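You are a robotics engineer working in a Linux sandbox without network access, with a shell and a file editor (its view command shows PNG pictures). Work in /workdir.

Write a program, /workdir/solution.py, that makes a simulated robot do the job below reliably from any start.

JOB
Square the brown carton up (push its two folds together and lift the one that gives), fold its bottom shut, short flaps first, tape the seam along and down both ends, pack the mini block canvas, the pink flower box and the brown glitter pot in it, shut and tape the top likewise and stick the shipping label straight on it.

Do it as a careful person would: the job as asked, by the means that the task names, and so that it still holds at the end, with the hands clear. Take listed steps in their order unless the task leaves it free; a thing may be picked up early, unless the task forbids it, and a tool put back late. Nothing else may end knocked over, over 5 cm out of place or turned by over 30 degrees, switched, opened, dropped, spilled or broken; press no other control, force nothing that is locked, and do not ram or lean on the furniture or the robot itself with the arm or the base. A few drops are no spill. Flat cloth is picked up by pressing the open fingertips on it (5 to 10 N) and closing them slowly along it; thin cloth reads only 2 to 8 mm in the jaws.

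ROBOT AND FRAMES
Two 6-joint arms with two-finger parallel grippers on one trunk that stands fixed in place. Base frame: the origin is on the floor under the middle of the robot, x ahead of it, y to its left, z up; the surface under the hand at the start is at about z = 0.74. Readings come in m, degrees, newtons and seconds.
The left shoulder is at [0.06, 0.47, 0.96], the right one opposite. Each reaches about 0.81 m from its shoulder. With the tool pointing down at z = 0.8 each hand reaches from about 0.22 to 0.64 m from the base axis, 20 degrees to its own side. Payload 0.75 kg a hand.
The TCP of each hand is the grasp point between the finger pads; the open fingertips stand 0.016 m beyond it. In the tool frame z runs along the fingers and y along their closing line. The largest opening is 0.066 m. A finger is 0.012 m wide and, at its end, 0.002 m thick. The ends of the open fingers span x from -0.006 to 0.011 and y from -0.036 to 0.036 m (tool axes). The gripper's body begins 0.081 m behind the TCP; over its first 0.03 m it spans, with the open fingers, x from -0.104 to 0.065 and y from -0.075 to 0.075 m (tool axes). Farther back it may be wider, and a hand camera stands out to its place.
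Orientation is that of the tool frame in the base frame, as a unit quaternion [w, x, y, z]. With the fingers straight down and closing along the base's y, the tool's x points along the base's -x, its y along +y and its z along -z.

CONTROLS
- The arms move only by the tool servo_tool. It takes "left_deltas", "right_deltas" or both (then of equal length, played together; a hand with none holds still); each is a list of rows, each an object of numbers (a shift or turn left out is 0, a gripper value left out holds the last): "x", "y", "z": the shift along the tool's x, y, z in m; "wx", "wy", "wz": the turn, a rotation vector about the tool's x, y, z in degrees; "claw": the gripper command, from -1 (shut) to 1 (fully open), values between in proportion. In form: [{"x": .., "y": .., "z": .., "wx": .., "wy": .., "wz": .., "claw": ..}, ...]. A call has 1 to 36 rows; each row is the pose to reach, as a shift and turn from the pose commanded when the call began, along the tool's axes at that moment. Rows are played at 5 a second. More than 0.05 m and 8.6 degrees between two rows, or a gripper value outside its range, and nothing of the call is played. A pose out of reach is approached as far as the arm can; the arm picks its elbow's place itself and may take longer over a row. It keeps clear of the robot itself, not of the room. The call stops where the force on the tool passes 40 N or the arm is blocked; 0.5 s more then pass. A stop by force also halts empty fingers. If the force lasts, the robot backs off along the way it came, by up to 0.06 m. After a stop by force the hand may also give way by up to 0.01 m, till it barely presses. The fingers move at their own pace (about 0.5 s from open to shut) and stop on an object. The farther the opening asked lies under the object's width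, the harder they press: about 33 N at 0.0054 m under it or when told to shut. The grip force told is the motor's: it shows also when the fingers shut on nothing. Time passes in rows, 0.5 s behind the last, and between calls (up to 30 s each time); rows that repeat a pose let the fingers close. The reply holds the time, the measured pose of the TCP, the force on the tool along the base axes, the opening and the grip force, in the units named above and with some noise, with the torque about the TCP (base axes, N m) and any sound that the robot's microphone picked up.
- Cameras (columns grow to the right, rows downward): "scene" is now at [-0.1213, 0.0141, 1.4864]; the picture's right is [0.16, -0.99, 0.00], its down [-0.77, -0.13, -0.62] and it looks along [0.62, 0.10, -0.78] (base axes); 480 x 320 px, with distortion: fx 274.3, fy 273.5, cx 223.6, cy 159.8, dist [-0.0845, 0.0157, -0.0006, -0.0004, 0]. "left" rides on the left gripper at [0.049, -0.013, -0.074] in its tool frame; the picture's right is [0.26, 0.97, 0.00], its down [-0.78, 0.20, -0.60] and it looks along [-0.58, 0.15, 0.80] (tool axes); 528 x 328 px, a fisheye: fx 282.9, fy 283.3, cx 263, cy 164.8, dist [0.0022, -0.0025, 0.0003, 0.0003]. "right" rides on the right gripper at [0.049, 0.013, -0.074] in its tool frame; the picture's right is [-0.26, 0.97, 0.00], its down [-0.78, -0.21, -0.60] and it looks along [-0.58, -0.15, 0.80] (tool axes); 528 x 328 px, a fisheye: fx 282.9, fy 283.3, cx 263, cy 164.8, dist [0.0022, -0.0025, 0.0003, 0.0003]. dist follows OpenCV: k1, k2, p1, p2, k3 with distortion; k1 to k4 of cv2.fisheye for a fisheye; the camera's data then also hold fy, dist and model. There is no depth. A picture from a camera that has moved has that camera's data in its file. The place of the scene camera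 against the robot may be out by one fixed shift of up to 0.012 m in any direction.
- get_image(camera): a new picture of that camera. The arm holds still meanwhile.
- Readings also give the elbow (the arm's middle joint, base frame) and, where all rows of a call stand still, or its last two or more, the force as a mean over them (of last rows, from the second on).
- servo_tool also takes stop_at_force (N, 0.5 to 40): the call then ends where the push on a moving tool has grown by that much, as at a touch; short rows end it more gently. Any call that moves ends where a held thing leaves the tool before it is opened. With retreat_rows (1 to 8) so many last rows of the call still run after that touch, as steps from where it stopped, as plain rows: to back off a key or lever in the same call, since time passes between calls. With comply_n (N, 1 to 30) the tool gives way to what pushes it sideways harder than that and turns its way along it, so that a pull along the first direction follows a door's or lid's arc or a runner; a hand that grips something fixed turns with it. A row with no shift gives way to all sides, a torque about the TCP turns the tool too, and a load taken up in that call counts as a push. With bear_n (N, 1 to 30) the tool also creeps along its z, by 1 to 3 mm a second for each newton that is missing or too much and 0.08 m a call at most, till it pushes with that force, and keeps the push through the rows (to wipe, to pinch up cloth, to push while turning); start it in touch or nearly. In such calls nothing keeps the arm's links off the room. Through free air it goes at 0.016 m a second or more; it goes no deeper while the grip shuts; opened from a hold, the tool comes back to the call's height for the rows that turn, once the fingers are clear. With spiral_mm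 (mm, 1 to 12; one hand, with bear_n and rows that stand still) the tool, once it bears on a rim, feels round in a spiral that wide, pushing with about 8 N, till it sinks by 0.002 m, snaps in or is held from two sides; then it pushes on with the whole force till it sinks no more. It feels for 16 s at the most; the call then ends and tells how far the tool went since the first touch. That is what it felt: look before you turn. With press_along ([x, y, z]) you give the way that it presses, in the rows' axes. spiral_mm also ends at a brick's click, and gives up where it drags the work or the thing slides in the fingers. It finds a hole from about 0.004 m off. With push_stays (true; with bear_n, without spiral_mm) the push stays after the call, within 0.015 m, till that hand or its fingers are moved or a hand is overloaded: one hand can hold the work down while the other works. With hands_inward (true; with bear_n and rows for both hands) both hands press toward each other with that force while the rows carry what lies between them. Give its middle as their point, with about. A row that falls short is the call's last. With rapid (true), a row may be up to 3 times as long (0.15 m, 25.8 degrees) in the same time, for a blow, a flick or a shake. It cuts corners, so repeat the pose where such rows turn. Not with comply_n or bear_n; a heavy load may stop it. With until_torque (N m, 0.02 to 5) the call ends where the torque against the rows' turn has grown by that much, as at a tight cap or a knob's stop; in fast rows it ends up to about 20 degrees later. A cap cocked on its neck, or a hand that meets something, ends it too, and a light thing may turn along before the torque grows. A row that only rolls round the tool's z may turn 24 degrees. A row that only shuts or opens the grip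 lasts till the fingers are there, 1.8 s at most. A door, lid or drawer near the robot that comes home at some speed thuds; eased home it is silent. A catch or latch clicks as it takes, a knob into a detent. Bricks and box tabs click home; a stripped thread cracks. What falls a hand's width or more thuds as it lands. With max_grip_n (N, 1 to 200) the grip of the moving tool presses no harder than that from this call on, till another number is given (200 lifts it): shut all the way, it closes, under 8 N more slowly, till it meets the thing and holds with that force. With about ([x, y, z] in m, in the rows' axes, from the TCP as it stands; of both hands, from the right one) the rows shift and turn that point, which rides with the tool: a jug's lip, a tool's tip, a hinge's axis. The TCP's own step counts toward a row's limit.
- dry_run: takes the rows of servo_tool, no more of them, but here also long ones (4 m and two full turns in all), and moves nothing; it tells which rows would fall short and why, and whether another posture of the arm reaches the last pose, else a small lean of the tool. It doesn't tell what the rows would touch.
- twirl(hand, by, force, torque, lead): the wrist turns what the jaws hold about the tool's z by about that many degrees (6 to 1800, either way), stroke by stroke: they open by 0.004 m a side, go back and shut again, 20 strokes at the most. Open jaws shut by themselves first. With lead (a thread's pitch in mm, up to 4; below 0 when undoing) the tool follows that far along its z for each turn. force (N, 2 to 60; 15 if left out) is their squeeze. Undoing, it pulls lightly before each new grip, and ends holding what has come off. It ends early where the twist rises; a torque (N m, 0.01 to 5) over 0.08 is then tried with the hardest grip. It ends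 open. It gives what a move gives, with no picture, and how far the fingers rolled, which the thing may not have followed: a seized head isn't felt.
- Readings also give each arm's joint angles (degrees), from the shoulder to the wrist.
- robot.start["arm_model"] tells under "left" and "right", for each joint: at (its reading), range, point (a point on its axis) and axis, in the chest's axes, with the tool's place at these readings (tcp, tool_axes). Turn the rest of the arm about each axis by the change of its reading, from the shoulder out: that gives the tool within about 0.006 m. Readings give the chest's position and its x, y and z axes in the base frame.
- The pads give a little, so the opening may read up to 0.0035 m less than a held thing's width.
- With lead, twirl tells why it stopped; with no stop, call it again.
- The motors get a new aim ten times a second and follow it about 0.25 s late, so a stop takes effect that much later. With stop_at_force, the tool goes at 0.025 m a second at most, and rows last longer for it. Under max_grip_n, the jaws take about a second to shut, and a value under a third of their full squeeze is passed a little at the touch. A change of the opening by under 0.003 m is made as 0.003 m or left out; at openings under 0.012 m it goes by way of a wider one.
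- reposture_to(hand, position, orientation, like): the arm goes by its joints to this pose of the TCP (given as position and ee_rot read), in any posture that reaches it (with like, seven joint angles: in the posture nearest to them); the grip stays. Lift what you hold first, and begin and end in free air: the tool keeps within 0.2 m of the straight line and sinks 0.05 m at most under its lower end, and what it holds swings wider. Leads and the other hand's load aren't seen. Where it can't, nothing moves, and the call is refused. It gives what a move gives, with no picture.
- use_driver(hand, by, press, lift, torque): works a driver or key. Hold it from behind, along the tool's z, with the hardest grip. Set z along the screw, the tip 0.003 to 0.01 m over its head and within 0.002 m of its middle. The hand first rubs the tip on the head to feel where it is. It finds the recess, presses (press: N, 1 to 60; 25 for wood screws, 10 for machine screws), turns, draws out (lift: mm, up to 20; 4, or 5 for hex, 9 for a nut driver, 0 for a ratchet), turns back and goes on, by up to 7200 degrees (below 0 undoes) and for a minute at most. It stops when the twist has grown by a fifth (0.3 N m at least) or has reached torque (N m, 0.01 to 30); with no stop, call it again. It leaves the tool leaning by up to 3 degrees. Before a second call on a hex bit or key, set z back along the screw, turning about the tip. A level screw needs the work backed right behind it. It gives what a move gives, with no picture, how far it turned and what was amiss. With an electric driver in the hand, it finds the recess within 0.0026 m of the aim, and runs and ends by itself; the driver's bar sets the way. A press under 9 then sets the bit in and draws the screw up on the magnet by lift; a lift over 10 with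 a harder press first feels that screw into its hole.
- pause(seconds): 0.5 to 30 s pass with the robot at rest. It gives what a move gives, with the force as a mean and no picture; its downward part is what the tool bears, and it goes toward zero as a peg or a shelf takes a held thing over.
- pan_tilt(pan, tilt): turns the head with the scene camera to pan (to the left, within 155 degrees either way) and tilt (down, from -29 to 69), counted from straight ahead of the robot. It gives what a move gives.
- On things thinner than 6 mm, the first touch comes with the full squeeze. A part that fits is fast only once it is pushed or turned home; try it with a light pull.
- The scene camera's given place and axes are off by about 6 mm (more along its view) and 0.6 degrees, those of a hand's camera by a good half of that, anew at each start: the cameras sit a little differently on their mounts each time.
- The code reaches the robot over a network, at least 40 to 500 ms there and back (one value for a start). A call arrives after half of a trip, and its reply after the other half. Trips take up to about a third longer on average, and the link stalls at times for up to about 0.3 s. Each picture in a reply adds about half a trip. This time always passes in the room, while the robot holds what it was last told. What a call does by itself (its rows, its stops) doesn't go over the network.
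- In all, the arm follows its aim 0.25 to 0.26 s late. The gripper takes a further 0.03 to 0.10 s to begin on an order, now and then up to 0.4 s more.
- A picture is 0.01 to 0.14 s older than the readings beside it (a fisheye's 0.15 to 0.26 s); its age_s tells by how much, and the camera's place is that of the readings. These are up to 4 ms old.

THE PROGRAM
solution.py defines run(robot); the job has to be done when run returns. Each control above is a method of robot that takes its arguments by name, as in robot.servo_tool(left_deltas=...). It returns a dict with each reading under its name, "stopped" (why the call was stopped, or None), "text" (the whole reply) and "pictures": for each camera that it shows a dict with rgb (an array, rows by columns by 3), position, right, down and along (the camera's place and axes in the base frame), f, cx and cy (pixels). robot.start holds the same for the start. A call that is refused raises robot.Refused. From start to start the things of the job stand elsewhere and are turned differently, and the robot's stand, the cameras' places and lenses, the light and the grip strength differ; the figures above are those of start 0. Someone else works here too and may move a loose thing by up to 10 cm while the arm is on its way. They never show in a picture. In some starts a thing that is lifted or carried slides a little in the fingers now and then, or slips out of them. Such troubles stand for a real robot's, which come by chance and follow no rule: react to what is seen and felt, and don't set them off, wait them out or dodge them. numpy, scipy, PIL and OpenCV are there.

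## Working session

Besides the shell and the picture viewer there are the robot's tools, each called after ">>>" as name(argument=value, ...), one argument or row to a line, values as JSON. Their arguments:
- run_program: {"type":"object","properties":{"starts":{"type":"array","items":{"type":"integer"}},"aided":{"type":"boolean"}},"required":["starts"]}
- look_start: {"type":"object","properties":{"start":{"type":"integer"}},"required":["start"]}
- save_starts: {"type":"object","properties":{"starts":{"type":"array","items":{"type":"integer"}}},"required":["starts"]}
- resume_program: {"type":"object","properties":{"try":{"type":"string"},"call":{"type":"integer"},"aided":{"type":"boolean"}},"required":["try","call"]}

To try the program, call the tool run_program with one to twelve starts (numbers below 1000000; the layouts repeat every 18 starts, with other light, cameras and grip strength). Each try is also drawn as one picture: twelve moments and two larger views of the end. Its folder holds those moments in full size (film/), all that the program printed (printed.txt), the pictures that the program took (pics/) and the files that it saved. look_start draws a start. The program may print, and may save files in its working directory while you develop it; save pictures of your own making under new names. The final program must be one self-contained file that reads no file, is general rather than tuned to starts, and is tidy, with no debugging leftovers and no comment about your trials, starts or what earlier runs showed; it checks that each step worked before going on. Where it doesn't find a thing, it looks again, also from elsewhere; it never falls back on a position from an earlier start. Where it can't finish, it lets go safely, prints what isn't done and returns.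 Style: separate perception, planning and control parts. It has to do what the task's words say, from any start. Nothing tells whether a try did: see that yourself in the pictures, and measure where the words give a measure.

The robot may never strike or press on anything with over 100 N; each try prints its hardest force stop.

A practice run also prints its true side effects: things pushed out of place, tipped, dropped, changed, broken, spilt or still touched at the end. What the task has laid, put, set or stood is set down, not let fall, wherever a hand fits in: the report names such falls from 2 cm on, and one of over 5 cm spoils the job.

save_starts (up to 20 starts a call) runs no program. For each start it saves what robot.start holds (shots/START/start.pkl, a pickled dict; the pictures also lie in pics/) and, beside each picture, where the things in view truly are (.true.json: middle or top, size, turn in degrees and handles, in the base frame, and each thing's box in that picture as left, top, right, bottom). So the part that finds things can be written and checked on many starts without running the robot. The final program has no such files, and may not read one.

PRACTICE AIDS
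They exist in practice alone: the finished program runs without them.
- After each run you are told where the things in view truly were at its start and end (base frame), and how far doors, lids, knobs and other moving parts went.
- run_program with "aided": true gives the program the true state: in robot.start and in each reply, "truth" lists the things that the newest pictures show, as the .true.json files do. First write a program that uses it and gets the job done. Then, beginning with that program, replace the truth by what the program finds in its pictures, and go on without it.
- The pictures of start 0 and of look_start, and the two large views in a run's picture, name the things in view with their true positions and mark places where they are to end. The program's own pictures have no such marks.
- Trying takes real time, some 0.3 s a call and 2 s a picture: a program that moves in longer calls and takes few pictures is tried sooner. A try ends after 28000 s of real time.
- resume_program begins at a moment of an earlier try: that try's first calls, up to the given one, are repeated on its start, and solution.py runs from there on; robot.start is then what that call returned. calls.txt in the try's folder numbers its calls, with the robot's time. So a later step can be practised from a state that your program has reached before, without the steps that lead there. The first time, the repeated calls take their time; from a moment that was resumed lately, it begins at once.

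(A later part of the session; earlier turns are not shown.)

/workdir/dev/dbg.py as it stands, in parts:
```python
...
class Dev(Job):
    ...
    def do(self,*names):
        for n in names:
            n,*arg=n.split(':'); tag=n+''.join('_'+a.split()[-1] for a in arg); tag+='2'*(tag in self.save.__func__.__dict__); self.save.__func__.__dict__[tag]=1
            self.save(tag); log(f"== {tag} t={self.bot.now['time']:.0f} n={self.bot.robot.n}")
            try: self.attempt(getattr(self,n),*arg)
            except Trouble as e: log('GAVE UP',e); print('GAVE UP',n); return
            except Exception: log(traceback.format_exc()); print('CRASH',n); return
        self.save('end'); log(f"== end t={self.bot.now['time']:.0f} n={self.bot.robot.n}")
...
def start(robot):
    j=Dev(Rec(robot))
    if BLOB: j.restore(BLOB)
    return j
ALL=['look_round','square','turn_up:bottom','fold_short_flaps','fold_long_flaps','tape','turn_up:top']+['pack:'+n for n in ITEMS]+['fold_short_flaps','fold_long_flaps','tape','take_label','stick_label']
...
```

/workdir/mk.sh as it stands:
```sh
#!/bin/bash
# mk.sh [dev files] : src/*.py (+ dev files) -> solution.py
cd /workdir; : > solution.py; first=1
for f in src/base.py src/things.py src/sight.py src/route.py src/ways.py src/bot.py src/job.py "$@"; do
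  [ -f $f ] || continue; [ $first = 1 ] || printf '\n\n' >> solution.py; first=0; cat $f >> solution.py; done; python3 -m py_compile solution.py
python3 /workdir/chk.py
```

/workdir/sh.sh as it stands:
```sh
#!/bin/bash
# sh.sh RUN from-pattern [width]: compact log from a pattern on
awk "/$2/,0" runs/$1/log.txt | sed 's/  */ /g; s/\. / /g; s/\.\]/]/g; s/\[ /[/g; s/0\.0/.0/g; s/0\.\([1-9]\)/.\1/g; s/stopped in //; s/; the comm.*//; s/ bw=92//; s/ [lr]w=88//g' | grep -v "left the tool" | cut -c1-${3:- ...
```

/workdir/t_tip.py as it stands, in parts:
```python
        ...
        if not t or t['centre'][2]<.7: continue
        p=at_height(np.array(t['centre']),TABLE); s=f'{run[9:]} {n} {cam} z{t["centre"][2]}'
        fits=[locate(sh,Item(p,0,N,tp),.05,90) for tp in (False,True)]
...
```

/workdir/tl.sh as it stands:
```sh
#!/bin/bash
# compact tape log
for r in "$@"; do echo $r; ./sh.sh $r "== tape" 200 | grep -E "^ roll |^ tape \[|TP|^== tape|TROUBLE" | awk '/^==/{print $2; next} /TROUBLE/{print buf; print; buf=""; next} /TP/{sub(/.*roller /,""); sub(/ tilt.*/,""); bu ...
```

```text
truly, at the start (base frame, m): brown carton middle [0.398, -0.131, 0.742], turned -56.0 degrees; mini block canvas middle [0.378, 0.075, 0.757], turned 105.0 degrees; brown carton inside top [0.357, -0.159, 0.823], turned -56.0 degrees; pink flower box middle [0.366, 0.199, 0.757], turned 122.0 degrees; brown glitter pot middle [0.486, 0.058, 0.76], turned -24.0 degrees; shipping label middle [0.595, 0.144, 0.815], turned -64.0 degrees; brown carton left bottom flap middle [0.305, -0.158, 0.748], turned to 0.0 degrees (shut 90.0, open 0.0); brown carton front bottom flap middle [0.318, -0.185, 0.742], turned to 0.0 degrees (shut 90.0, open 0.0); brown carton left wall middle [0.382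, -0.106, 0.748], turned to 2.0 degrees (shut 90.0, open 0.0); brown carton back bottom flap middle [0.407, -0.318, 0.751], turned to 0.0 degrees (shut 90.0, open 0.0); brown carton back wall middle [0.487, -0.264, 0.751], turned to 178.0 degrees (shut 90.0, open 0.0); brown carton left top flap middle [0.458, -0.055, 0.748], turned to 0.0 degrees (shut 90.0, open 0.0); brown carton front top flap middle [0.478, -0.078, 0.742], turned to 0.0 degrees (shut 90.0, open 0.0); brown carton back top flap middle [0.567, -0.211, 0.751], turned to 0.0 degrees (shut 90.0, open 0.0); label feeder middle [0.618, 0.155, 0.777], turned -64.0 degrees; red tape gun middle [0.478, -0.475, 0.769], turned 7.0 degrees
truly, at the end (base frame, m): brown carton middle [0.468, -0.166, 0.797], turned -68.0 degrees; shipping label middle [0.358, -0.204, 0.855], turned -159.0 degrees; brown carton right top flap middle [0.419, -0.267, 0.844], turned to 97.0 degrees (shut 90.0, open 0.0); red tape gun middle [0.473, -0.473, 0.769], turned 2.0 degrees; brown carton right wall middle [0.436, -0.303, 0.797], turned to 87.6 degrees (shut 90.0, open 0.0); brown carton back top flap middle [0.357, -0.218, 0.853], turned to 90.4 degrees (shut 90.0, open 0.0); brown carton back wall middle [0.319, -0.234, 0.797], turned to 92.4 degrees (shut 90.0, open 0.0); brown carton front top flap middle [0.43, -0.181, 0.853], turned to 90.4 degrees (shut 90.0, open 0.0); brown carton left top flap middle [0.368, -0.133, 0.845], turned to 96.4 degrees (shut 90.0, open 0.0); label feeder middle [0.618, 0.155, 0.777], turned -64.0 degrees
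truly, parts that move: brown carton left bottom flap turns from 90 (shut) to 0 (open) degrees: 0 at the start, 0 to 166.3 on the way, 89.8 at the end; brown carton front bottom flap turns from 90 (shut) to 0 (open) degrees: 0 at the start, 0 to 90.4 on the way, 90 at the end; brown carton left wall turns from 90 (shut) to 0 (open) degrees: 2 at the start, 2 to 135 on the way, 87.6 at the end; brown carton back bottom flap turns from 90 (shut) to 0 (open) degrees: 0 at the start, 0 to 90.5 on the way, 90.1 at the end; brown carton back wall turns from 90 (shut) to 0 (open) degrees: 178 at the start, 45 to 178 on the way, 92.4 at the end; brown carton left top flap turns from 90 (shut) to 0 (open) degrees: 0 at the start, 0 to 165.9 on the way, 96.4 at the end; brown carton front top flap turns from 90 (shut) to 0 (open) degrees: 0 at the start, -1.4 to 90.4 on the way, 90.4 at the end; brown carton back top flap turns from 90 (shut) to 0 (open) degrees: 0 at the start, -1.8 to 90.5 on the way, 90.4 at the end
The job is done.

start 207: the program ran to its end; ended at 1308 s after 636 calls; force stops 0; side effects: none; picture: runs/134_start207/film.png
truly, at the start (base frame, m): brown carton middle [0.435, -0.09, 0.742], turned -90.0 degrees; mini block canvas middle [0.35, 0.1, 0.757], turned -87.0 degrees; brown carton inside top [0.385, -0.09, 0.823], turned -90.0 degrees; pink flower box middle [0.408, 0.21, 0.757], turned -159.0 degrees; brown glitter pot middle [0.517, 0.065, 0.76], turned 143.0 degrees; shipping label middle [0.545, 0.175, 0.815], turned -90.0 degrees; brown carton front bottom flap middle [0.339, -0.09, 0.742], turned to 0.0 degrees (shut 90.0, open 0.0); brown carton back bottom flap middle [0.339, -0.25, 0.751], turned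 to 0.0 degrees (shut 90.0, open 0.0); brown carton left bottom flap middle [0.343, -0.06, 0.748], turned to 0.0 degrees (shut 90.0, open 0.0); brown carton left wall middle [0.435, -0.06, 0.748], turned to 2.0 degrees (shut 90.0, open 0.0); brown carton back wall middle [0.435, -0.25, 0.751], turned to 178.0 degrees (shut 90.0, open 0.0); brown carton left top flap middle [0.527, -0.06, 0.748], turned to 0.0 degrees (shut 90.0, open 0.0); brown carton front top flap middle [0.531, -0.09, 0.742], turned to 0.0 degrees (shut 90.0, open 0.0); brown carton back top flap middle [0.531, -0.25, 0.751], turned to 0.0 degrees (shut 90.0, open 0.0); label feeder middle [0.571, 0.175, 0.777], turned -90.0 degrees
truly, at the end (base frame, m): brown carton middle [0.463, -0.159, 0.797], turned -69.0 degrees; shipping label middle [0.357, -0.199, 0.855], turned -157.0 degrees; red tape gun middle [0.474, -0.512, 0.769], turned 7.0 degrees; brown carton right top flap middle [0.413, -0.259, 0.845], turned to 95.7 degrees (shut 90.0, open 0.0); brown carton right wall middle [0.429, -0.296, 0.797], turned to 87.6 degrees (shut 90.0, open 0.0); brown carton back top flap middle [0.351, -0.21, 0.853], turned to 90.4 degrees (shut 90.0, open 0.0); brown carton back wall middle [0.313, -0.225, 0.797], turned to 92.4 degrees (shut 90.0, open 0.0); label feeder middle [0.571, 0.175, 0.777], turned -90.0 degrees; brown carton front top flap middle [0.426, -0.174, 0.853], turned to 90.4 degrees (shut 90.0, open 0.0); brown carton left top flap middle [0.364, -0.125, 0.845], turned to 95.6 degrees (shut 90.0, open 0.0); brown carton left wall middle [0.348, -0.088, 0.797], turned to 87.6 degrees (shut 90.0, open 0.0)
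truly, parts that move: brown carton front bottom flap turns from 90 (shut) to 0 (open) degrees: 0 at the start, -0.4 to 90.5 on the way, 90 at the end; brown carton back bottom flap turns from 90 (shut) to 0 (open) degrees: 0 at the start, -1.2 to 90.4 on the way, 90.1 at the end; brown carton left bottom flap turns from 90 (shut) to 0 (open) degrees: 0 at the start, 0 to 166.3 on the way, 89.8 at the end; brown carton left wall turns from 90 (shut) to 0 (open) degrees: 2 at the start, 2 to 135 on the way, 87.6 at the end; brown carton back wall turns from 90 (shut) to 0 (open) degrees: 178 at the start, 45 to 178 on the way, 92.4 at the end; brown carton left top flap turns from 90 (shut) to 0 (open) degrees: 0 at the start, 0 to 165.3 on the way, 95.6 at the end; brown carton front top flap turns from 90 (shut) to 0 (open) degrees: 0 at the start, -1.2 to 90.4 on the way, 90.4 at the end; brown carton back top flap turns from 90 (shut) to 0 (open) degrees: 0 at the start, -1.8 to 90.4 on the way, 90.4 at the end
The job is done.

start 208: the program ran to its end; ended at 1441 s after 671 calls; force stops 0; side effects: none; picture: runs/134_start208/film.png
truly, at the start (base frame, m): brown carton middle [0.435, -0.09, 0.742], turned -90.0 degrees; mini block canvas middle [0.344, 0.134, 0.757], turned -97.0 degrees; brown carton inside top [0.385, -0.09, 0.823], turned -90.0 degrees; pink flower box middle [0.387, 0.254, 0.757], turned 86.0 degrees; brown glitter pot middle [0.45, 0.155, 0.76], turned 126.0 degrees; shipping label middle [0.545, 0.175, 0.815], turned -90.0 degrees; label feeder middle [0.571, 0.175, 0.777], turned -90.0 degrees; brown carton left bottom flap middle [0.343, -0.06, 0.748], turned to 0.0 degrees (shut 90.0, open 0.0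); brown carton front bottom flap middle [0.339, -0.09, 0.742], turned to 0.0 degrees (shut 90.0, open 0.0); brown carton left wall middle [0.435, -0.06, 0.748], turned to 2.0 degrees (shut 90.0, open 0.0); brown carton back bottom flap middle [0.339, -0.25, 0.751], turned to 0.0 degrees (shut 90.0, open 0.0); brown carton left top flap middle [0.527, -0.06, 0.748], turned to 0.0 degrees (shut 90.0, open 0.0); brown carton back wall middle [0.435, -0.25, 0.751], turned to 178.0 degrees (shut 90.0, open 0.0); brown carton front top flap middle [0.531, -0.09, 0.742], turned to 0.0 degrees (shut 90.0, open 0.0); brown carton back top flap middle [0.531, -0.25, 0.751], turned to 0.0 degrees (shut 90.0, open 0.0)
truly, at the end (base frame, m): brown carton middle [0.466, -0.156, 0.797], turned -68.0 degrees; shipping label middle [0.361, -0.196, 0.855], turned -157.0 degrees; red tape gun middle [0.468, -0.513, 0.769], turned 8.0 degrees; brown carton right top flap middle [0.417, -0.257, 0.846], turned to 94.2 degrees (shut 90.0, open 0.0); brown carton right wall middle [0.434, -0.294, 0.797], turned to 87.7 degrees (shut 90.0, open 0.0); brown carton back top flap middle [0.354, -0.209, 0.853], turned to 90.3 degrees (shut 90.0, open 0.0); brown carton back wall middle [0.317, -0.224, 0.797], turned to 92.3 degrees (shut 90.0, open 0.0); label feeder middle [0.571, 0.175, 0.777], turned -90.0 degrees; brown carton front top flap middle [0.428, -0.172, 0.853], turned to 90.4 degrees (shut 90.0, open 0.0); brown carton left top flap middle [0.366, -0.123, 0.845], turned to 95.7 degrees (shut 90.0, open 0.0); brown carton left wall middle [0.349, -0.087, 0.797], turned to 87.7 degrees (shut 90.0, open 0.0)
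truly, parts that move: brown carton left bottom flap turns from 90 (shut) to 0 (open) degrees: 0 at the start, 0 to 165.4 on the way, 89.7 at the end; brown carton front bottom flap turns from 90 (shut) to 0 (open) degrees: 0 at the start, -0.8 to 90.5 on the way, 90 at the end; brown carton left wall turns from 90 (shut) to 0 (open) degrees: 2 at the start, 2 to 135 on the way, 87.7 at the end; brown carton back bottom flap turns from 90 (shut) to 0 (open) degrees: 0 at the start, -1.4 to 90.5 on the way, 90.1 at the end; brown carton left top flap turns from 90 (shut) to 0 (open) degrees: 0 at the start, 0 to 164.5 on the way, 95.7 at the end; brown carton back wall turns from 90 (shut) to 0 (open) degrees: 178 at the start, 45 to 178 on the way, 92.3 at the end; brown carton front top flap turns from 90 (shut) to 0 (open) degrees: 0 at the start, -2.7 to 90.4 on the way, 90.4 at the end; brown carton back top flap turns from 90 (shut) to 0 (open) degrees: 0 at the start, -1.8 to 90.4 on the way, 90.3 at the end
The job is done.

start 209: the program ran to its end; ended at 1338 s after 653 calls; force stops 1, the hardest at 40 N; side effects: none; picture: runs/134_start209/film.png
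truly, at the start (base frame, m): brown carton middle [0.385, -0.14, 0.742], turned -90.0 degrees; mini block canvas middle [0.359, 0.153, 0.757], turned -93.0 degrees; brown carton inside top [0.335, -0.14, 0.823], turned -90.0 degrees; pink flower box middle [0.273, 0.181, 0.757], turned 6.0 degrees; brown glitter pot middle [0.399, 0.065, 0.76], turned -119.0 degrees; shipping label middle [0.495, 0.125, 0.815], turned -90.0 degrees; brown carton left wall middle [0.385, -0.11, 0.748], turned to 2.0 degrees (shut 90.0, open 0.0); brown carton left bottom flap middle [0.293, -0.11, 0.748], turned to 0.0 degrees (shut 90.0, open 0.0); brown carton left top flap middle [0.477, -0.11, 0.748], turned to 0.0 degrees (shut 90.0, open 0.0); brown carton front bottom flap middle [0.289, -0.14, 0.742], turned to 0.0 degrees (shut 90.0, open 0.0); brown carton front top flap middle [0.481, -0.14, 0.742], turned to 0.0 degrees (shut 90.0, open 0.0); brown carton back wall middle [0.385, -0.3, 0.751], turned to 178.0 degrees (shut 90.0, open 0.0); brown carton back bottom flap middle [0.289, -0.3, 0.751], turned to 0.0 degrees (shut 90.0, open 0.0); brown carton back top flap middle [0.481, -0.3, 0.751], turned to 0.0 degrees (shut 90.0, open 0.0); carton leaflet middle [0.709, -0.22, 0.873], turned -90.0 degrees; label feeder middle [0.521, 0.125, 0.777], turned -90.0 degrees
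truly, at the end (base frame, m): brown carton middle [0.457, -0.179, 0.797], turned -69.0 degrees; shipping label middle [0.35, -0.214, 0.855], turned -159.0 degrees; red tape gun middle [0.432, -0.567, 0.769], turned 14.0 degrees; brown carton right top flap middle [0.406, -0.278, 0.844], turned to 97.0 degrees (shut 90.0, open 0.0); brown carton right wall middle [0.422, -0.315, 0.797], turned to 87.9 degrees (shut 90.0, open 0.0); brown carton back top flap middle [0.345, -0.228, 0.853], turned to 90.4 degrees (shut 90.0, open 0.0); brown carton back wall middle [0.307, -0.242, 0.797], turned to 92.1 degrees (shut 90.0, open 0.0); label feeder middle [0.521, 0.125, 0.777], turned -90.0 degrees; brown carton front top flap middle [0.419, -0.193, 0.853], turned to 90.4 degrees (shut 90.0, open 0.0); brown carton left top flap middle [0.358, -0.143, 0.845], turned to 95.7 degrees (shut 90.0, open 0.0)
truly, parts that move: brown carton left wall turns from 90 (shut) to 0 (open) degrees: 2 at the start, 2 to 135 on the way, 87.9 at the end; brown carton left bottom flap turns from 90 (shut) to 0 (open) degrees: 0 at the start, 0 to 166.1 on the way, 89.7 at the end; brown carton left top flap turns from 90 (shut) to 0 (open) degrees: 0 at the start, 0 to 163.4 on the way, 95.7 at the end; brown carton front bottom flap turns from 90 (shut) to 0 (open) degrees: 0 at the start, -1 to 90.6 on the way, 90 at the end; brown carton front top flap turns from 90 (shut) to 0 (open) degrees: 0 at the start, -0.9 to 90.5 on the way, 90.4 at the end; brown carton back wall turns from 90 (shut) to 0 (open) degrees: 178 at the start, 45 to 178 on the way, 92.1 at the end; brown carton back bottom flap turns from 90 (shut) to 0 (open) degrees: 0 at the start, -1.4 to 90.5 on the way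, 90 at the end; brown carton back top flap turns from 90 (shut) to 0 (open) degrees: 0 at the start, -1.8 to 90.5 on the way, 90.4 at the end
The job is done.

start 210: the program ran to its end; ended at 1165 s after 555 calls; force stops 0; side effects: none; picture: runs/134_start210/film.png
truly, at the start (base frame, m): mini block canvas middle [0.37, -0.049, 0.757], turned 175.0 degrees; brown carton inside top [0.493, -0.186, 0.823], turned -101.0 degrees; pink flower box middle [0.458, 0.131, 0.757], turned -13.0 degrees; brown glitter pot middle [0.517, -0.001, 0.76], turned -61.0 degrees; shipping label middle [0.627, 0.058, 0.815], turned -76.0 degrees; brown carton back bottom flap middle [0.416, -0.334, 0.751], turned to 0.0 degrees (shut 90.0, open 0.0); brown carton back wall middle [0.511, -0.353, 0.751], turned to 178.0 degrees (shut 90.0, open 0.0); brown carton front bottom flap middle [0.447, -0.177, 0.742], turned to 0.0 degrees (shut 90.0, open 0.0); brown carton back top flap middle [0.605, -0.372, 0.751], turned to 0.0 degrees (shut 90.0, open 0.0); brown carton left bottom flap middle [0.457, -0.149, 0.748], turned to 0.0 degrees (shut 90.0, open 0.0); brown carton left wall middle [0.547, -0.166, 0.748], turned to 2.0 degrees (shut 90.0, open 0.0); red tape gun middle [0.524, -0.553, 0.769], turned 24.0 degrees; brown carton front top flap middle [0.636, -0.215, 0.742], turned to 0.0 degrees (shut 90.0, open 0.0); brown carton left top flap middle [0.638, -0.184, 0.748], turned to 0.0 degrees (shut 90.0, open 0.0); label feeder middle [0.653, 0.065, 0.777], turned -76.0 degrees; carton leaflet middle [0.817, -0.255, 0.873], turned -91.0 degrees
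truly, at the end (base frame, m): brown carton middle [0.321, -0.22, 0.876], turned -70.0 degrees; mini block canvas middle [0.42, 0.279, 0.757], turned -110.0 degrees; brown carton inside top [0.398, -0.192, 0.926], turned -70.0 degrees; pink flower box middle [0.458, 0.131, 0.757], turned -13.0 degrees; brown glitter pot middle [0.341, 0.198, 0.76], turned -51.0 degrees; shipping label middle [0.627, 0.058, 0.815], turned -76.0 degrees; brown carton right wall middle [0.437, -0.3, 0.876], turned to 87.6 degrees (shut 90.0, open 0.0); brown carton right bottom flap middle [0.424, -0.262, 0.925], turned to 95.0 degrees (shut 90.0, open 0.0); brown carton front bottom flap middle [0.359, -0.206, 0.932], turned to 90.4 degrees (shut 90.0, open 0.0); brown carton right top flap middle [0.437, -0.3, 0.784], turned to 0.0 degrees (shut 90.0, open 0.0); red tape gun middle [0.526, -0.553, 0.769], turned 22.0 degrees; brown carton back bottom flap middle [0.438, -0.184, 0.932], turned to 90.4 degrees (shut 90.0, open 0.0); brown carton front top flap middle [0.321, -0.22, 0.78], turned to -0.3 degrees (shut 90.0, open 0.0); brown carton left bottom flap middle [0.373, -0.128, 0.923], turned to 97.6 degrees (shut 90.0, open 0.0); brown carton back wall middle [0.477, -0.17, 0.876], turned to 92.4 degrees (shut 90.0, open 0.0); brown carton left wall middle [0.361, -0.09, 0.876], turned to 87.6 degrees (shut 90.0, open 0.0)
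truly, parts that move: brown carton back bottom flap turns from 90 (shut) to 0 (open) degrees: 0 at the start, -1.1 to 90.4 on the way, 90.4 at the end; brown carton back wall turns from 90 (shut) to 0 (open) degrees: 178 at the start, 45 to 178 on the way, 92.4 at the end; brown carton front bottom flap turns from 90 (shut) to 0 (open) degrees: 0 at the start, -0.5 to 90.6 on the way, 90.4 at the end; brown carton back top flap turns from 90 (shut) to 0 (open) degrees: 0 at the start, -0.4 to 2.7 on the way, 1.5 at the end; brown carton left bottom flap turns from 90 (shut) to 0 (open) degrees: 0 at the start, 0 to 168.4 on the way, 97.6 at the end; brown carton left wall turns from 90 (shut) to 0 (open) degrees: 2 at the start, 2 to 135 on the way, 87.6 at the end; brown carton front top flap turns from 90 (shut) to 0 (open) degrees: 0 at the start, -0.9 to 1.6 on the way, -0.3 at the end; brown carton left top flap turns from 90 (shut) to 0 (open) degrees: 0 at the start, 0 to 1.5 on the way, 1.1 at the end
Stopped, because the left hand does not reach [ 0.44 -0.1   0.98]. Not done: tape the bottom, turn it over, pack the mini block canvas, pack the pink flower box, pack the brown glitter pot, fold the short top flaps, fold the long top flaps, tape the top, take the label, stick the label on.

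start 211: the program ran to its end; ended at 1184 s after 646 calls; force stops 0; side effects: none; picture: runs/134_start211/film.png
truly, at the start (base frame, m): brown carton middle [0.385, -0.14, 0.742], turned -90.0 degrees; mini block canvas middle [0.3, 0.05, 0.757], turned -87.0 degrees; brown carton inside top [0.335, -0.14, 0.823], turned -90.0 degrees; pink flower box middle [0.394, 0.137, 0.757], turned 79.0 degrees; brown glitter pot middle [0.405, 0.025, 0.76], turned -90.0 degrees; shipping label middle [0.495, 0.125, 0.815], turned -90.0 degrees; brown carton back wall middle [0.385, -0.3, 0.751], turned to 178.0 degrees (shut 90.0, open 0.0); brown carton left wall middle [0.385, -0.11, 0.748], turned to 2.0 degrees (shut 90.0, open 0.0); brown carton back top flap middle [0.481, -0.3, 0.751], turned to 0.0 degrees (shut 90.0, open 0.0); brown carton front top flap middle [0.481, -0.14, 0.742], turned to 0.0 degrees (shut 90.0, open 0.0); brown carton left top flap middle [0.477, -0.11, 0.748], turned to 0.0 degrees (shut 90.0, open 0.0); brown carton back bottom flap middle [0.289, -0.3, 0.751], turned to 0.0 degrees (shut 90.0, open 0.0); brown carton front bottom flap middle [0.289, -0.14, 0.742], turned to 0.0 degrees (shut 90.0, open 0.0); brown carton left bottom flap middle [0.293, -0.11, 0.748], turned to 0.0 degrees (shut 90.0, open 0.0); label feeder middle [0.521, 0.125, 0.777], turned -90.0 degrees; carton leaflet middle [0.709, -0.22, 0.873], turned -90.0 degrees
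truly, at the end (base frame, m): brown carton middle [0.46, -0.177, 0.797], turned -69.0 degrees; shipping label middle [0.348, -0.217, 0.855], turned -159.0 degrees; red tape gun middle [0.419, -0.561, 0.769], turned 9.0 degrees; brown carton right top flap middle [0.408, -0.277, 0.846], turned to 94.4 degrees (shut 90.0, open 0.0); brown carton right wall middle [0.424, -0.314, 0.797], turned to 87.6 degrees (shut 90.0, open 0.0); brown carton back top flap middle [0.347, -0.227, 0.853], turned to 90.3 degrees (shut 90.0, open 0.0); brown carton back wall middle [0.309, -0.242, 0.797], turned to 92.4 degrees (shut 90.0, open 0.0); label feeder middle [0.521, 0.125, 0.777], turned -90.0 degrees; brown carton front top flap middle [0.422, -0.192, 0.853], turned to 90.4 degrees (shut 90.0, open 0.0); brown carton left top flap middle [0.361, -0.142, 0.846], turned to 94.8 degrees (shut 90.0, open 0.0)
truly, parts that move: brown carton back wall turns from 90 (shut) to 0 (open) degrees: 178 at the start, 45 to 178 on the way, 92.4 at the end; brown carton left wall turns from 90 (shut) to 0 (open) degrees: 2 at the start, 2 to 135 on the way, 87.6 at the end; brown carton back top flap turns from 90 (shut) to 0 (open) degrees: 0 at the start, -1.9 to 90.4 on the way, 90.3 at the end; brown carton front top flap turns from 90 (shut) to 0 (open) degrees: 0 at the start, -0.9 to 90.4 on the way, 90.4 at the end; brown carton left top flap turns from 90 (shut) to 0 (open) degrees: 0 at the start, 0 to 165.3 on the way, 94.8 at the end; brown carton back bottom flap turns from 90 (shut) to 0 (open) degrees: 0 at the start, 0 to 90.4 on the way, 90 at the end; brown carton front bottom flap turns from 90 (shut) to 0 (open) degrees: 0 at the start, 0 to 90.4 on the way, 90 at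 the end; brown carton left bottom flap turns from 90 (shut) to 0 (open) degrees: 0 at the start, 0 to 163.5 on the way, 89.8 at the end
The job is done.
```

```bash
cd /workdir; ls runs/134_start202 runs/134_start202/pics | head -20; ls runs/134_start202/pics | wc -l; sed -n '230,236p' runs/134_start202/calls.txt | cut -c1-400
```

```text
runs/134_start202:
calls.txt
film
film.png
pics
printed.txt
solution.py

runs/134_start202/pics:
000_left.json
000_left.png
000_right.json
000_right.png
000_scene.json
000_scene.png
005_scene.json
005_scene.png
006_scene.json
006_scene.png
007_scene.json
384
230 442.2 s servo_tool
231 442.5 s get_image
232 442.9 s get_image
233 443.3 s get_image
234 447.4 s servo_tool
235 450.2 s servo_tool
236 452.6 s servo_tool
```

View /workdir/runs/134_start202/film.png

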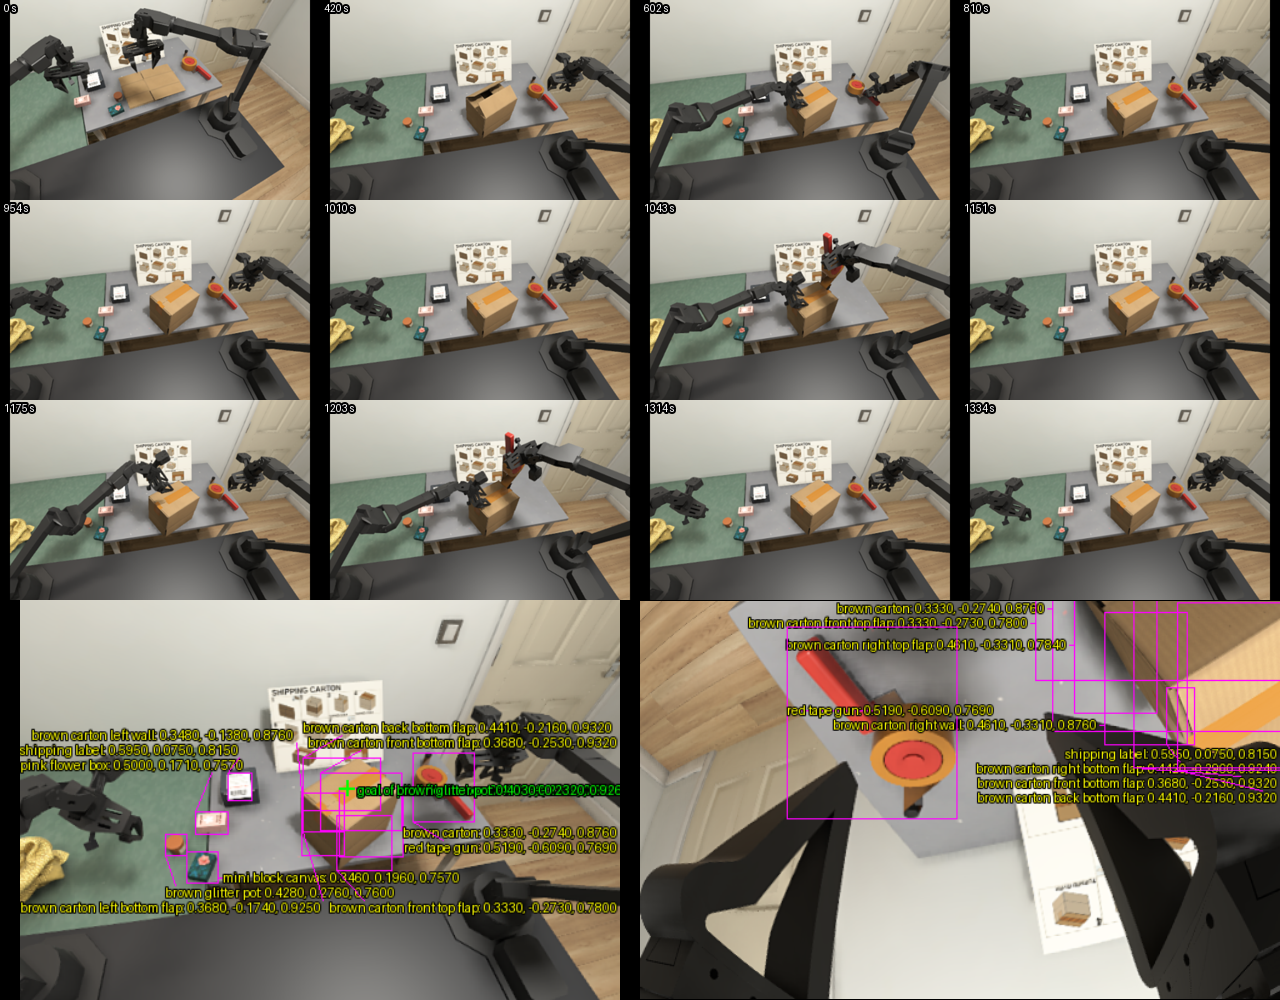

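```bash
cd /workdir && cat > pg.py <<'E'
"""pg.py scale cols RUN:n[,n] ... -> v/a.png from pics/"""
import sys,glob,cv2,numpy as np
sc,cols=float(sys.argv[1]),int(sys.argv[2]); ims=[]
for a in sys.argv[3:]:
    run,ns=a.split(':')
    for n in ns.split(','):
        for f in sorted(glob.glob(f'runs/{run}/pics/{int(n):03d}_*.png')):
            im=cv2.resize(cv2.imread(f),(int(528*sc),int(328*sc)),interpolation=cv2.INTER_AREA)
            ims.append(cv2.putText(im,f'{run[9:]} {n}',(2,12),0,.4,(0,255,255),1))
ims+=[ims[0]*0]*(-len(ims)%cols)
cv2.imwrite('v/a.png',np.vstack([np.hstack(ims[i:i+cols]) for i in range(0,len(ims),cols)]))
E
for s in 202 210; do ls runs/134_start$s/pics | grep png | awk -F_ '$1>225' | sed 's/_scene.png/s/;s/_left.png/L/;s/_right.png/R/' | tr '\n' ' '; echo; echo; done
```

```text
228s 229s 232s 243s 244s 245s 246s 248s 252s 254R 260s 261R 262s 266s 267R 278R 281R 283s 285R 294R 313s 320s 321s 322s 324L 328R 331s 332s 333s 335s 339s 341R 347s 348R 349s 353s 354R 365R 367R 370s 372R 381R 391R 400R 409R 421s 428s 429s 430s 432L 436R 439s 440s 441s 442s 446s 458s 459s 461s 465s 467R 473s 474R 475s 479s 480R 492R 494R 496s 498R 507R 526s 533s 534s 535s 537L 541R 544s 545s 546s 547s 551s 563s 564s 566s 570s 572R 578s 579R 580s 584s 585R 596R 598R 600s 602R 611R 629s 636s 637s 638s 640L 644R 647s 648s 649s 651s 655s 657R 663s 664R 665s 669s 670R 682R 684R 686s 688R 697R 715s 722s 723s 724s 726L 730R 733s 

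226s 233s 235s 244s 245s 246s 247s 248s 251s 264s 265s 268s 279s 280s 281s 282s 284s 288s 290R 296s 297R 298s 302s 303R 314R 317R 319s 321R 330R 349s 356s 357s 358s 360L 364R 367s 368s 369s 371s 375s 377R 383s 384R 385s 389s 390R 408s 415s 416s 417s 418s 420s 424s 426R 432s 433R 434s 438s 439R 458s 465s 466s 467s 468s 470s 474s 476R 482s 483R 484s 488s 489R 501R 514R 535s 542s 543s 544s 545s 547s 551s 553R 559s 560R 561s 565s 566R 583s 590s 591s 
```

```bash
cd /workdir && python3 pg.py .6 4 134_start202:324,432,537,726,285,294,602,611 134_start210:358,360,364,330,390,408,501,514
```

```text
(no output)
```

View /workdir/v/a.png

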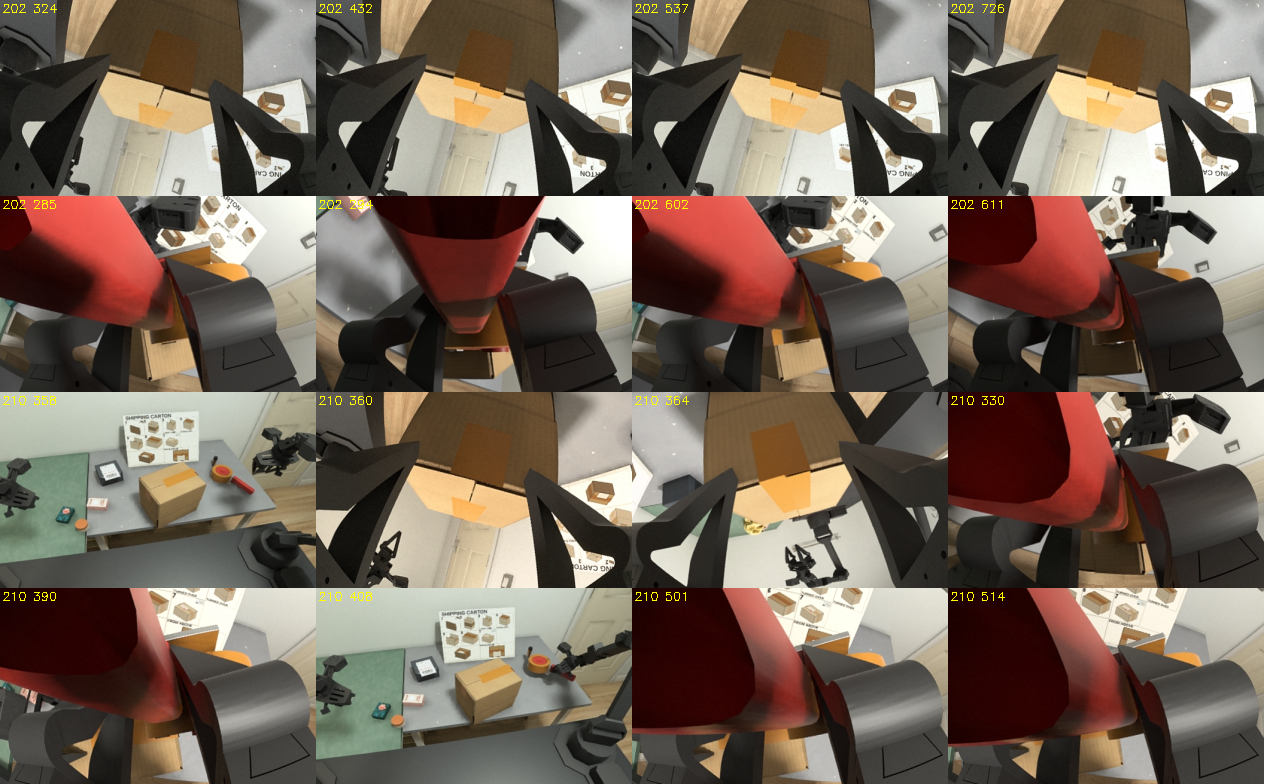

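```bash
cd /workdir && cat > dev/_x.py <<'E'
TRIES=1
def run(robot):
    j=start(robot); j.do(*ALL[:6])
E
sed -i 's/TRIES=1/TRIES=2/' dev/_x.py; ./mk.sh dev/dbg.py dev/_x.py
```

```text
(no output)
```

>>> run_program(
  starts=[202,210],
  aided=true,
)

```text
start 202: the program ran to its end; ended at 749 s after 407 calls; force stops 0; side effects: none; picture: runs/135_start202/film.png
truly, at the start (base frame, m): mini block canvas middle [0.368, -0.006, 0.757], turned -172.0 degrees; brown carton inside top [0.435, -0.19, 0.823], turned -90.0 degrees; pink flower box middle [0.5, 0.171, 0.757], turned -3.0 degrees; brown glitter pot middle [0.449, -0.041, 0.76], turned 13.0 degrees; shipping label middle [0.595, 0.075, 0.815], turned -90.0 degrees; brown carton left bottom flap middle [0.393, -0.16, 0.748], turned to 0.0 degrees (shut 90.0, open 0.0); brown carton front bottom flap middle [0.389, -0.19, 0.742], turned to 0.0 degrees (shut 90.0, open 0.0); brown carton left wall middle [0.485, -0.16, 0.748], turned to 2.0 degrees (shut 90.0, open 0.0); brown carton back bottom flap middle [0.389, -0.35, 0.751], turned to 0.0 degrees (shut 90.0, open 0.0); label feeder middle [0.621, 0.075, 0.777], turned -90.0 degrees; brown carton back wall middle [0.485, -0.35, 0.751], turned to 178.0 degrees (shut 90.0, open 0.0); brown carton left top flap middle [0.577, -0.16, 0.748], turned to 0.0 degrees (shut 90.0, open 0.0); brown carton front top flap middle [0.581, -0.19, 0.742], turned to 0.0 degrees (shut 90.0, open 0.0)
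truly, at the end (base frame, m): brown carton middle [0.317, -0.25, 0.876], turned -62.0 degrees; mini block canvas middle [0.347, 0.197, 0.757], turned -111.0 degrees; brown carton inside top [0.389, -0.212, 0.926], turned -62.0 degrees; pink flower box middle [0.5, 0.171, 0.757], turned -3.0 degrees; brown glitter pot middle [0.428, 0.277, 0.76], turned 53.0 degrees; shipping label middle [0.595, 0.075, 0.815], turned -90.0 degrees; brown carton right bottom flap middle [0.425, -0.277, 0.924], turned to 95.5 degrees (shut 90.0, open 0.0); brown carton right wall middle [0.443, -0.313, 0.876], turned to 87.7 degrees (shut 90.0, open 0.0); brown carton front bottom flap middle [0.353, -0.231, 0.932], turned to 90.3 degrees (shut 90.0, open 0.0); brown carton right top flap middle [0.443, -0.313, 0.784], turned to -0.0 degrees (shut 90.0, open 0.0); brown carton back bottom flap middle [0.429, -0.198, 0.932], turned to 90.4 degrees (shut 90.0, open 0.0); red tape gun middle [0.514, -0.612, 0.769], turned 10.0 degrees; brown carton front top flap middle [0.318, -0.249, 0.78], turned to 1.0 degrees (shut 90.0, open 0.0); brown carton left bottom flap middle [0.356, -0.152, 0.925], turned to 94.8 degrees (shut 90.0, open 0.0); brown carton back wall middle [0.465, -0.179, 0.876], turned to 92.3 degrees (shut 90.0, open 0.0); brown carton left wall middle [0.339, -0.115, 0.876], turned to 87.7 degrees (shut 90.0, open 0.0)
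truly, parts that move: brown carton left bottom flap turns from 90 (shut) to 0 (open) degrees: 0 at the start, 0 to 162.8 on the way, 94.8 at the end; brown carton front bottom flap turns from 90 (shut) to 0 (open) degrees: 0 at the start, 0 to 90.4 on the way, 90.3 at the end; brown carton left wall turns from 90 (shut) to 0 (open) degrees: 2 at the start, 2 to 135 on the way, 87.7 at the end; brown carton back bottom flap turns from 90 (shut) to 0 (open) degrees: 0 at the start, -1.1 to 90.5 on the way, 90.4 at the end; brown carton back wall turns from 90 (shut) to 0 (open) degrees: 178 at the start, 45 to 178 on the way, 92.3 at the end; brown carton left top flap turns from 90 (shut) to 0 (open) degrees: 0 at the start, 0 to 0 on the way, 0 at the end; brown carton front top flap turns from 90 (shut) to 0 (open) degrees: 0 at the start, -0.4 to 1.7 on the way, 1 at the end; brown carton back top flap turns from 90 (shut) to 0 (open) degrees: 0 at the start, -0.1 to 2.1 on the way, 0.2 at the end
trouble: the tape is not all on
trouble: the tape is not all on
GAVE UP tape

start 210: the program ran to its end; ended at 886 s after 442 calls; force stops 0; side effects: none; picture: runs/135_start210/film.png
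truly, at the start (base frame, m): mini block canvas middle [0.37, -0.049, 0.757], turned 175.0 degrees; brown carton inside top [0.493, -0.186, 0.823], turned -101.0 degrees; pink flower box middle [0.458, 0.131, 0.757], turned -13.0 degrees; brown glitter pot middle [0.517, -0.001, 0.76], turned -61.0 degrees; shipping label middle [0.627, 0.058, 0.815], turned -76.0 degrees; brown carton back bottom flap middle [0.416, -0.334, 0.751], turned to 0.0 degrees (shut 90.0, open 0.0); brown carton back wall middle [0.511, -0.353, 0.751], turned to 178.0 degrees (shut 90.0, open 0.0); brown carton front bottom flap middle [0.447, -0.177, 0.742], turned to 0.0 degrees (shut 90.0, open 0.0); brown carton back top flap middle [0.605, -0.372, 0.751], turned to 0.0 degrees (shut 90.0, open 0.0); brown carton left bottom flap middle [0.457, -0.149, 0.748], turned to 0.0 degrees (shut 90.0, open 0.0); brown carton left wall middle [0.547, -0.166, 0.748], turned to 2.0 degrees (shut 90.0, open 0.0); red tape gun middle [0.524, -0.553, 0.769], turned 24.0 degrees; brown carton front top flap middle [0.636, -0.215, 0.742], turned to 0.0 degrees (shut 90.0, open 0.0); brown carton left top flap middle [0.638, -0.184, 0.748], turned to 0.0 degrees (shut 90.0, open 0.0); label feeder middle [0.653, 0.065, 0.777], turned -76.0 degrees; carton leaflet middle [0.817, -0.255, 0.873], turned -91.0 degrees
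truly, at the end (base frame, m): brown carton middle [0.318, -0.224, 0.876], turned -69.0 degrees; mini block canvas middle [0.421, 0.28, 0.757], turned -110.0 degrees; brown carton inside top [0.394, -0.195, 0.926], turned -69.0 degrees; pink flower box middle [0.458, 0.131, 0.757], turned -13.0 degrees; brown glitter pot middle [0.343, 0.198, 0.76], turned -51.0 degrees; shipping label middle [0.627, 0.058, 0.815], turned -76.0 degrees; brown carton right wall middle [0.436, -0.302, 0.876], turned to 87.7 degrees (shut 90.0, open 0.0); brown carton right bottom flap middle [0.423, -0.264, 0.923], turned to 96.9 degrees (shut 90.0, open 0.0); brown carton front bottom flap middle [0.356, -0.21, 0.932], turned to 90.3 degrees (shut 90.0, open 0.0); brown carton right top flap middle [0.436, -0.302, 0.784], turned to -0.0 degrees (shut 90.0, open 0.0); red tape gun middle [0.528, -0.554, 0.769], turned 23.0 degrees; brown carton back bottom flap middle [0.435, -0.186, 0.932], turned to 90.5 degrees (shut 90.0, open 0.0); brown carton front top flap middle [0.319, -0.224, 0.78], turned to 1.1 degrees (shut 90.0, open 0.0); brown carton left bottom flap middle [0.369, -0.132, 0.924], turned to 95.3 degrees (shut 90.0, open 0.0); brown carton back wall middle [0.473, -0.171, 0.876], turned to 92.3 degrees (shut 90.0, open 0.0); brown carton left wall middle [0.356, -0.094, 0.876], turned to 87.7 degrees (shut 90.0, open 0.0)
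truly, parts that move: brown carton back bottom flap turns from 90 (shut) to 0 (open) degrees: 0 at the start, -0.2 to 90.5 on the way, 90.5 at the end; brown carton back wall turns from 90 (shut) to 0 (open) degrees: 178 at the start, 45 to 178 on the way, 92.3 at the end; brown carton front bottom flap turns from 90 (shut) to 0 (open) degrees: 0 at the start, 0 to 90.5 on the way, 90.3 at the end; brown carton back top flap turns from 90 (shut) to 0 (open) degrees: 0 at the start, -0.3 to 2.7 on the way, 0.2 at the end; brown carton left bottom flap turns from 90 (shut) to 0 (open) degrees: 0 at the start, 0 to 163 on the way, 95.3 at the end; brown carton left wall turns from 90 (shut) to 0 (open) degrees: 2 at the start, 2 to 135 on the way, 87.7 at the end; brown carton front top flap turns from 90 (shut) to 0 (open) degrees: 0 at the start, -0.4 to 1.1 on the way, 1.1 at the end; brown carton left top flap turns from 90 (shut) to 0 (open) degrees: 0 at the start, 0 to 1.5 on the way, 1.2 at the end
trouble: the tape is not all on
```

```bash
cd /workdir && cat > tc.sh <<'E'
./tl.sh "$@" | grep -v "^$" | sed -E 's/\|-1[0-9][0-9] [-0-9]+ -[345][0-9] ?(r?)/\1./g; s/\|1[0-9][0-9] [-0-9]+ -[0-9]+ g[-0-9]+p[0-9]+ ?(r*S*)/\1./g' | cut -c1-${W:-420}
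E
chmod +x tc.sh; ./tc.sh 135_start202 135_start210; grep -E "TP|roll \[ ?(-0.062|0.02|0.085|0.138)" runs/135_start202/log.txt | sed -n 3,10p | cut -c1-150
```

```text
135_start202
tape
|-84 2 38|n10 d7[-80 11 35]..r...|-104 -9 -27 r|-103 -12 -14 r[-120 -4 -19]|-56 -15 10 rr|n-8 d5[-82 -6 10]|31 -12 5 rr|n-4 d6[4 -3 9]|99 -12 2 rr|n-0 d9[76 -2 9]|144 -13 9 g1p0S.r[133 -18 -41]..r....[132 -18 -69]|n-41 d-3[132 -18 -69].r.[131 -6 -34]..r....[132 -9 -65].S.[135 -14 -63]|-119 2 60 
 [67 62 64 66 65 64 63 65 64 9 0][77 75 55 45 45 43 39 45 40 24 0 -1][88 80 54 53 50 50 51 50 10 0 0 0]
TROUBLE n=312 t=587 the tape is not all on
|-83 1 39|n10 d8[-81 10 35].r...|-105 -11 -28 r|-105 -13 -16 [-122 -5 -20]|-54 -15 9 rr|n-8 d6[-82 -9 10]|32 -12 5 rr|n-2 d8[3 -1 10]|99 -14 2 r|n0 d11[74 -1 9]|143 -15 9 g2p0S.rr[128 -6 -19]..r...r.[130 -7 -49]|n-3 d6[130 -7 -49].r.[130 0 -20]..r...r.[131 2 -50]S.[135 5 -72]|-120 2 61 
 [68 68 67 63 66 66 63 60 63 11 58][80 75 51 46 44 44 46 45 45 16 -1 0][83 77 54 52 50 50 51 51 14 0 0 0]
TROUBLE n=406 t=749 the tape is not all on
135_start210
tape
|-83 -0 38|n4 d1[-78 5 35].r..r.|-99 -3 -26|-98 -4 -12 r[-121 1 -12]|-57 -8 7 rr|n-6 d1[-80 -0 10]|32 -8 4 rr|n-3 d2[7 1 10]|99 -9 2 r|n8 d14[80 1 8]|144 -17 9 g1p0 S[150 -8 8]r.[131 -7 -18]..r...r.[131 -9 -48]|n-17 d2[131 -9 -48].r.[131 4 -20]..r..r..[131 0 -51]..S.[133 -4 -47]|-118 2 62 
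 [66 64 63 63 63 62 62 10 -1 -2 -1][72 72 61 38 40 32 32 32 32 -1 1 1][84 82 67 57 58 55 55 57 22 -2 -1 -2]
TROUBLE n=347 t=710 the tape is not all on
|-85 2 38|n4 d1[-79 7 34].r..r.|-102 -3 -27|-99 -3 -14 r[-119 1 -14]|-58 -8 10 rr|n-7 d0[-70 -3 11]|27 -5 8 rrr|n-2 d3[16 -0 10]|97 -8 5 rr|n0 d6[86 0 10]|142 -9 9 g2p0r.[131 -5 -19].r...r..[132 -5 -51]|n-4 d-0[132 -5 -51].r.[132 -1 -23].r...r..[133 -1 -68].S.[136 -4 -65]|-121 3 60 
 [66 63 62 63 62 62 62 63 62 62 63][71 70 68 40 36 39 36 36 32 1 1 -1][85 84 67 56 59 57 55 56 21 -1 -2 -1]
   roll [-0.062  0.012 68.     2.    -7.    -0.006] -> [-56. -15.  10.] [-3. -8. -2.]   rip, rip
   TP  box [ 388. -208.  876.] yaw114.9 up[-0. -0.] roller [-82.  -6.  10.] tilt63 |d|96  
   roll [ 0.02   0.012 60.     2.    -7.    -0.004] -> [ 31. -12.   5.] [-2. -9. -2.]   rip, rip
   TP  box [ 387. -208.  876.] yaw114.6 up[0. 0.] roller [ 4. -3.  9.] tilt56 |d|96  
   roll [ 0.085  0.012 50.     2.    -6.    -0.003] -> [ 99. -12.   2.] [-1. -9. -2.]   rip, rip
   TP  box [ 387. -208.  876.] yaw114.6 up[0. 0.] roller [76. -2.  9.] tilt47 |d|95  heard: rip
   roll [ 0.138  0.01  40.     1.     0.    -0.002] -> [144. -13.   9.] [ -1. -17.  -7.] g1p0 
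   TP  box [ 387. -208.  876.] yaw114.6 up[0. 0.] roller [133. -18. -41.] tilt32 |d|95  
```

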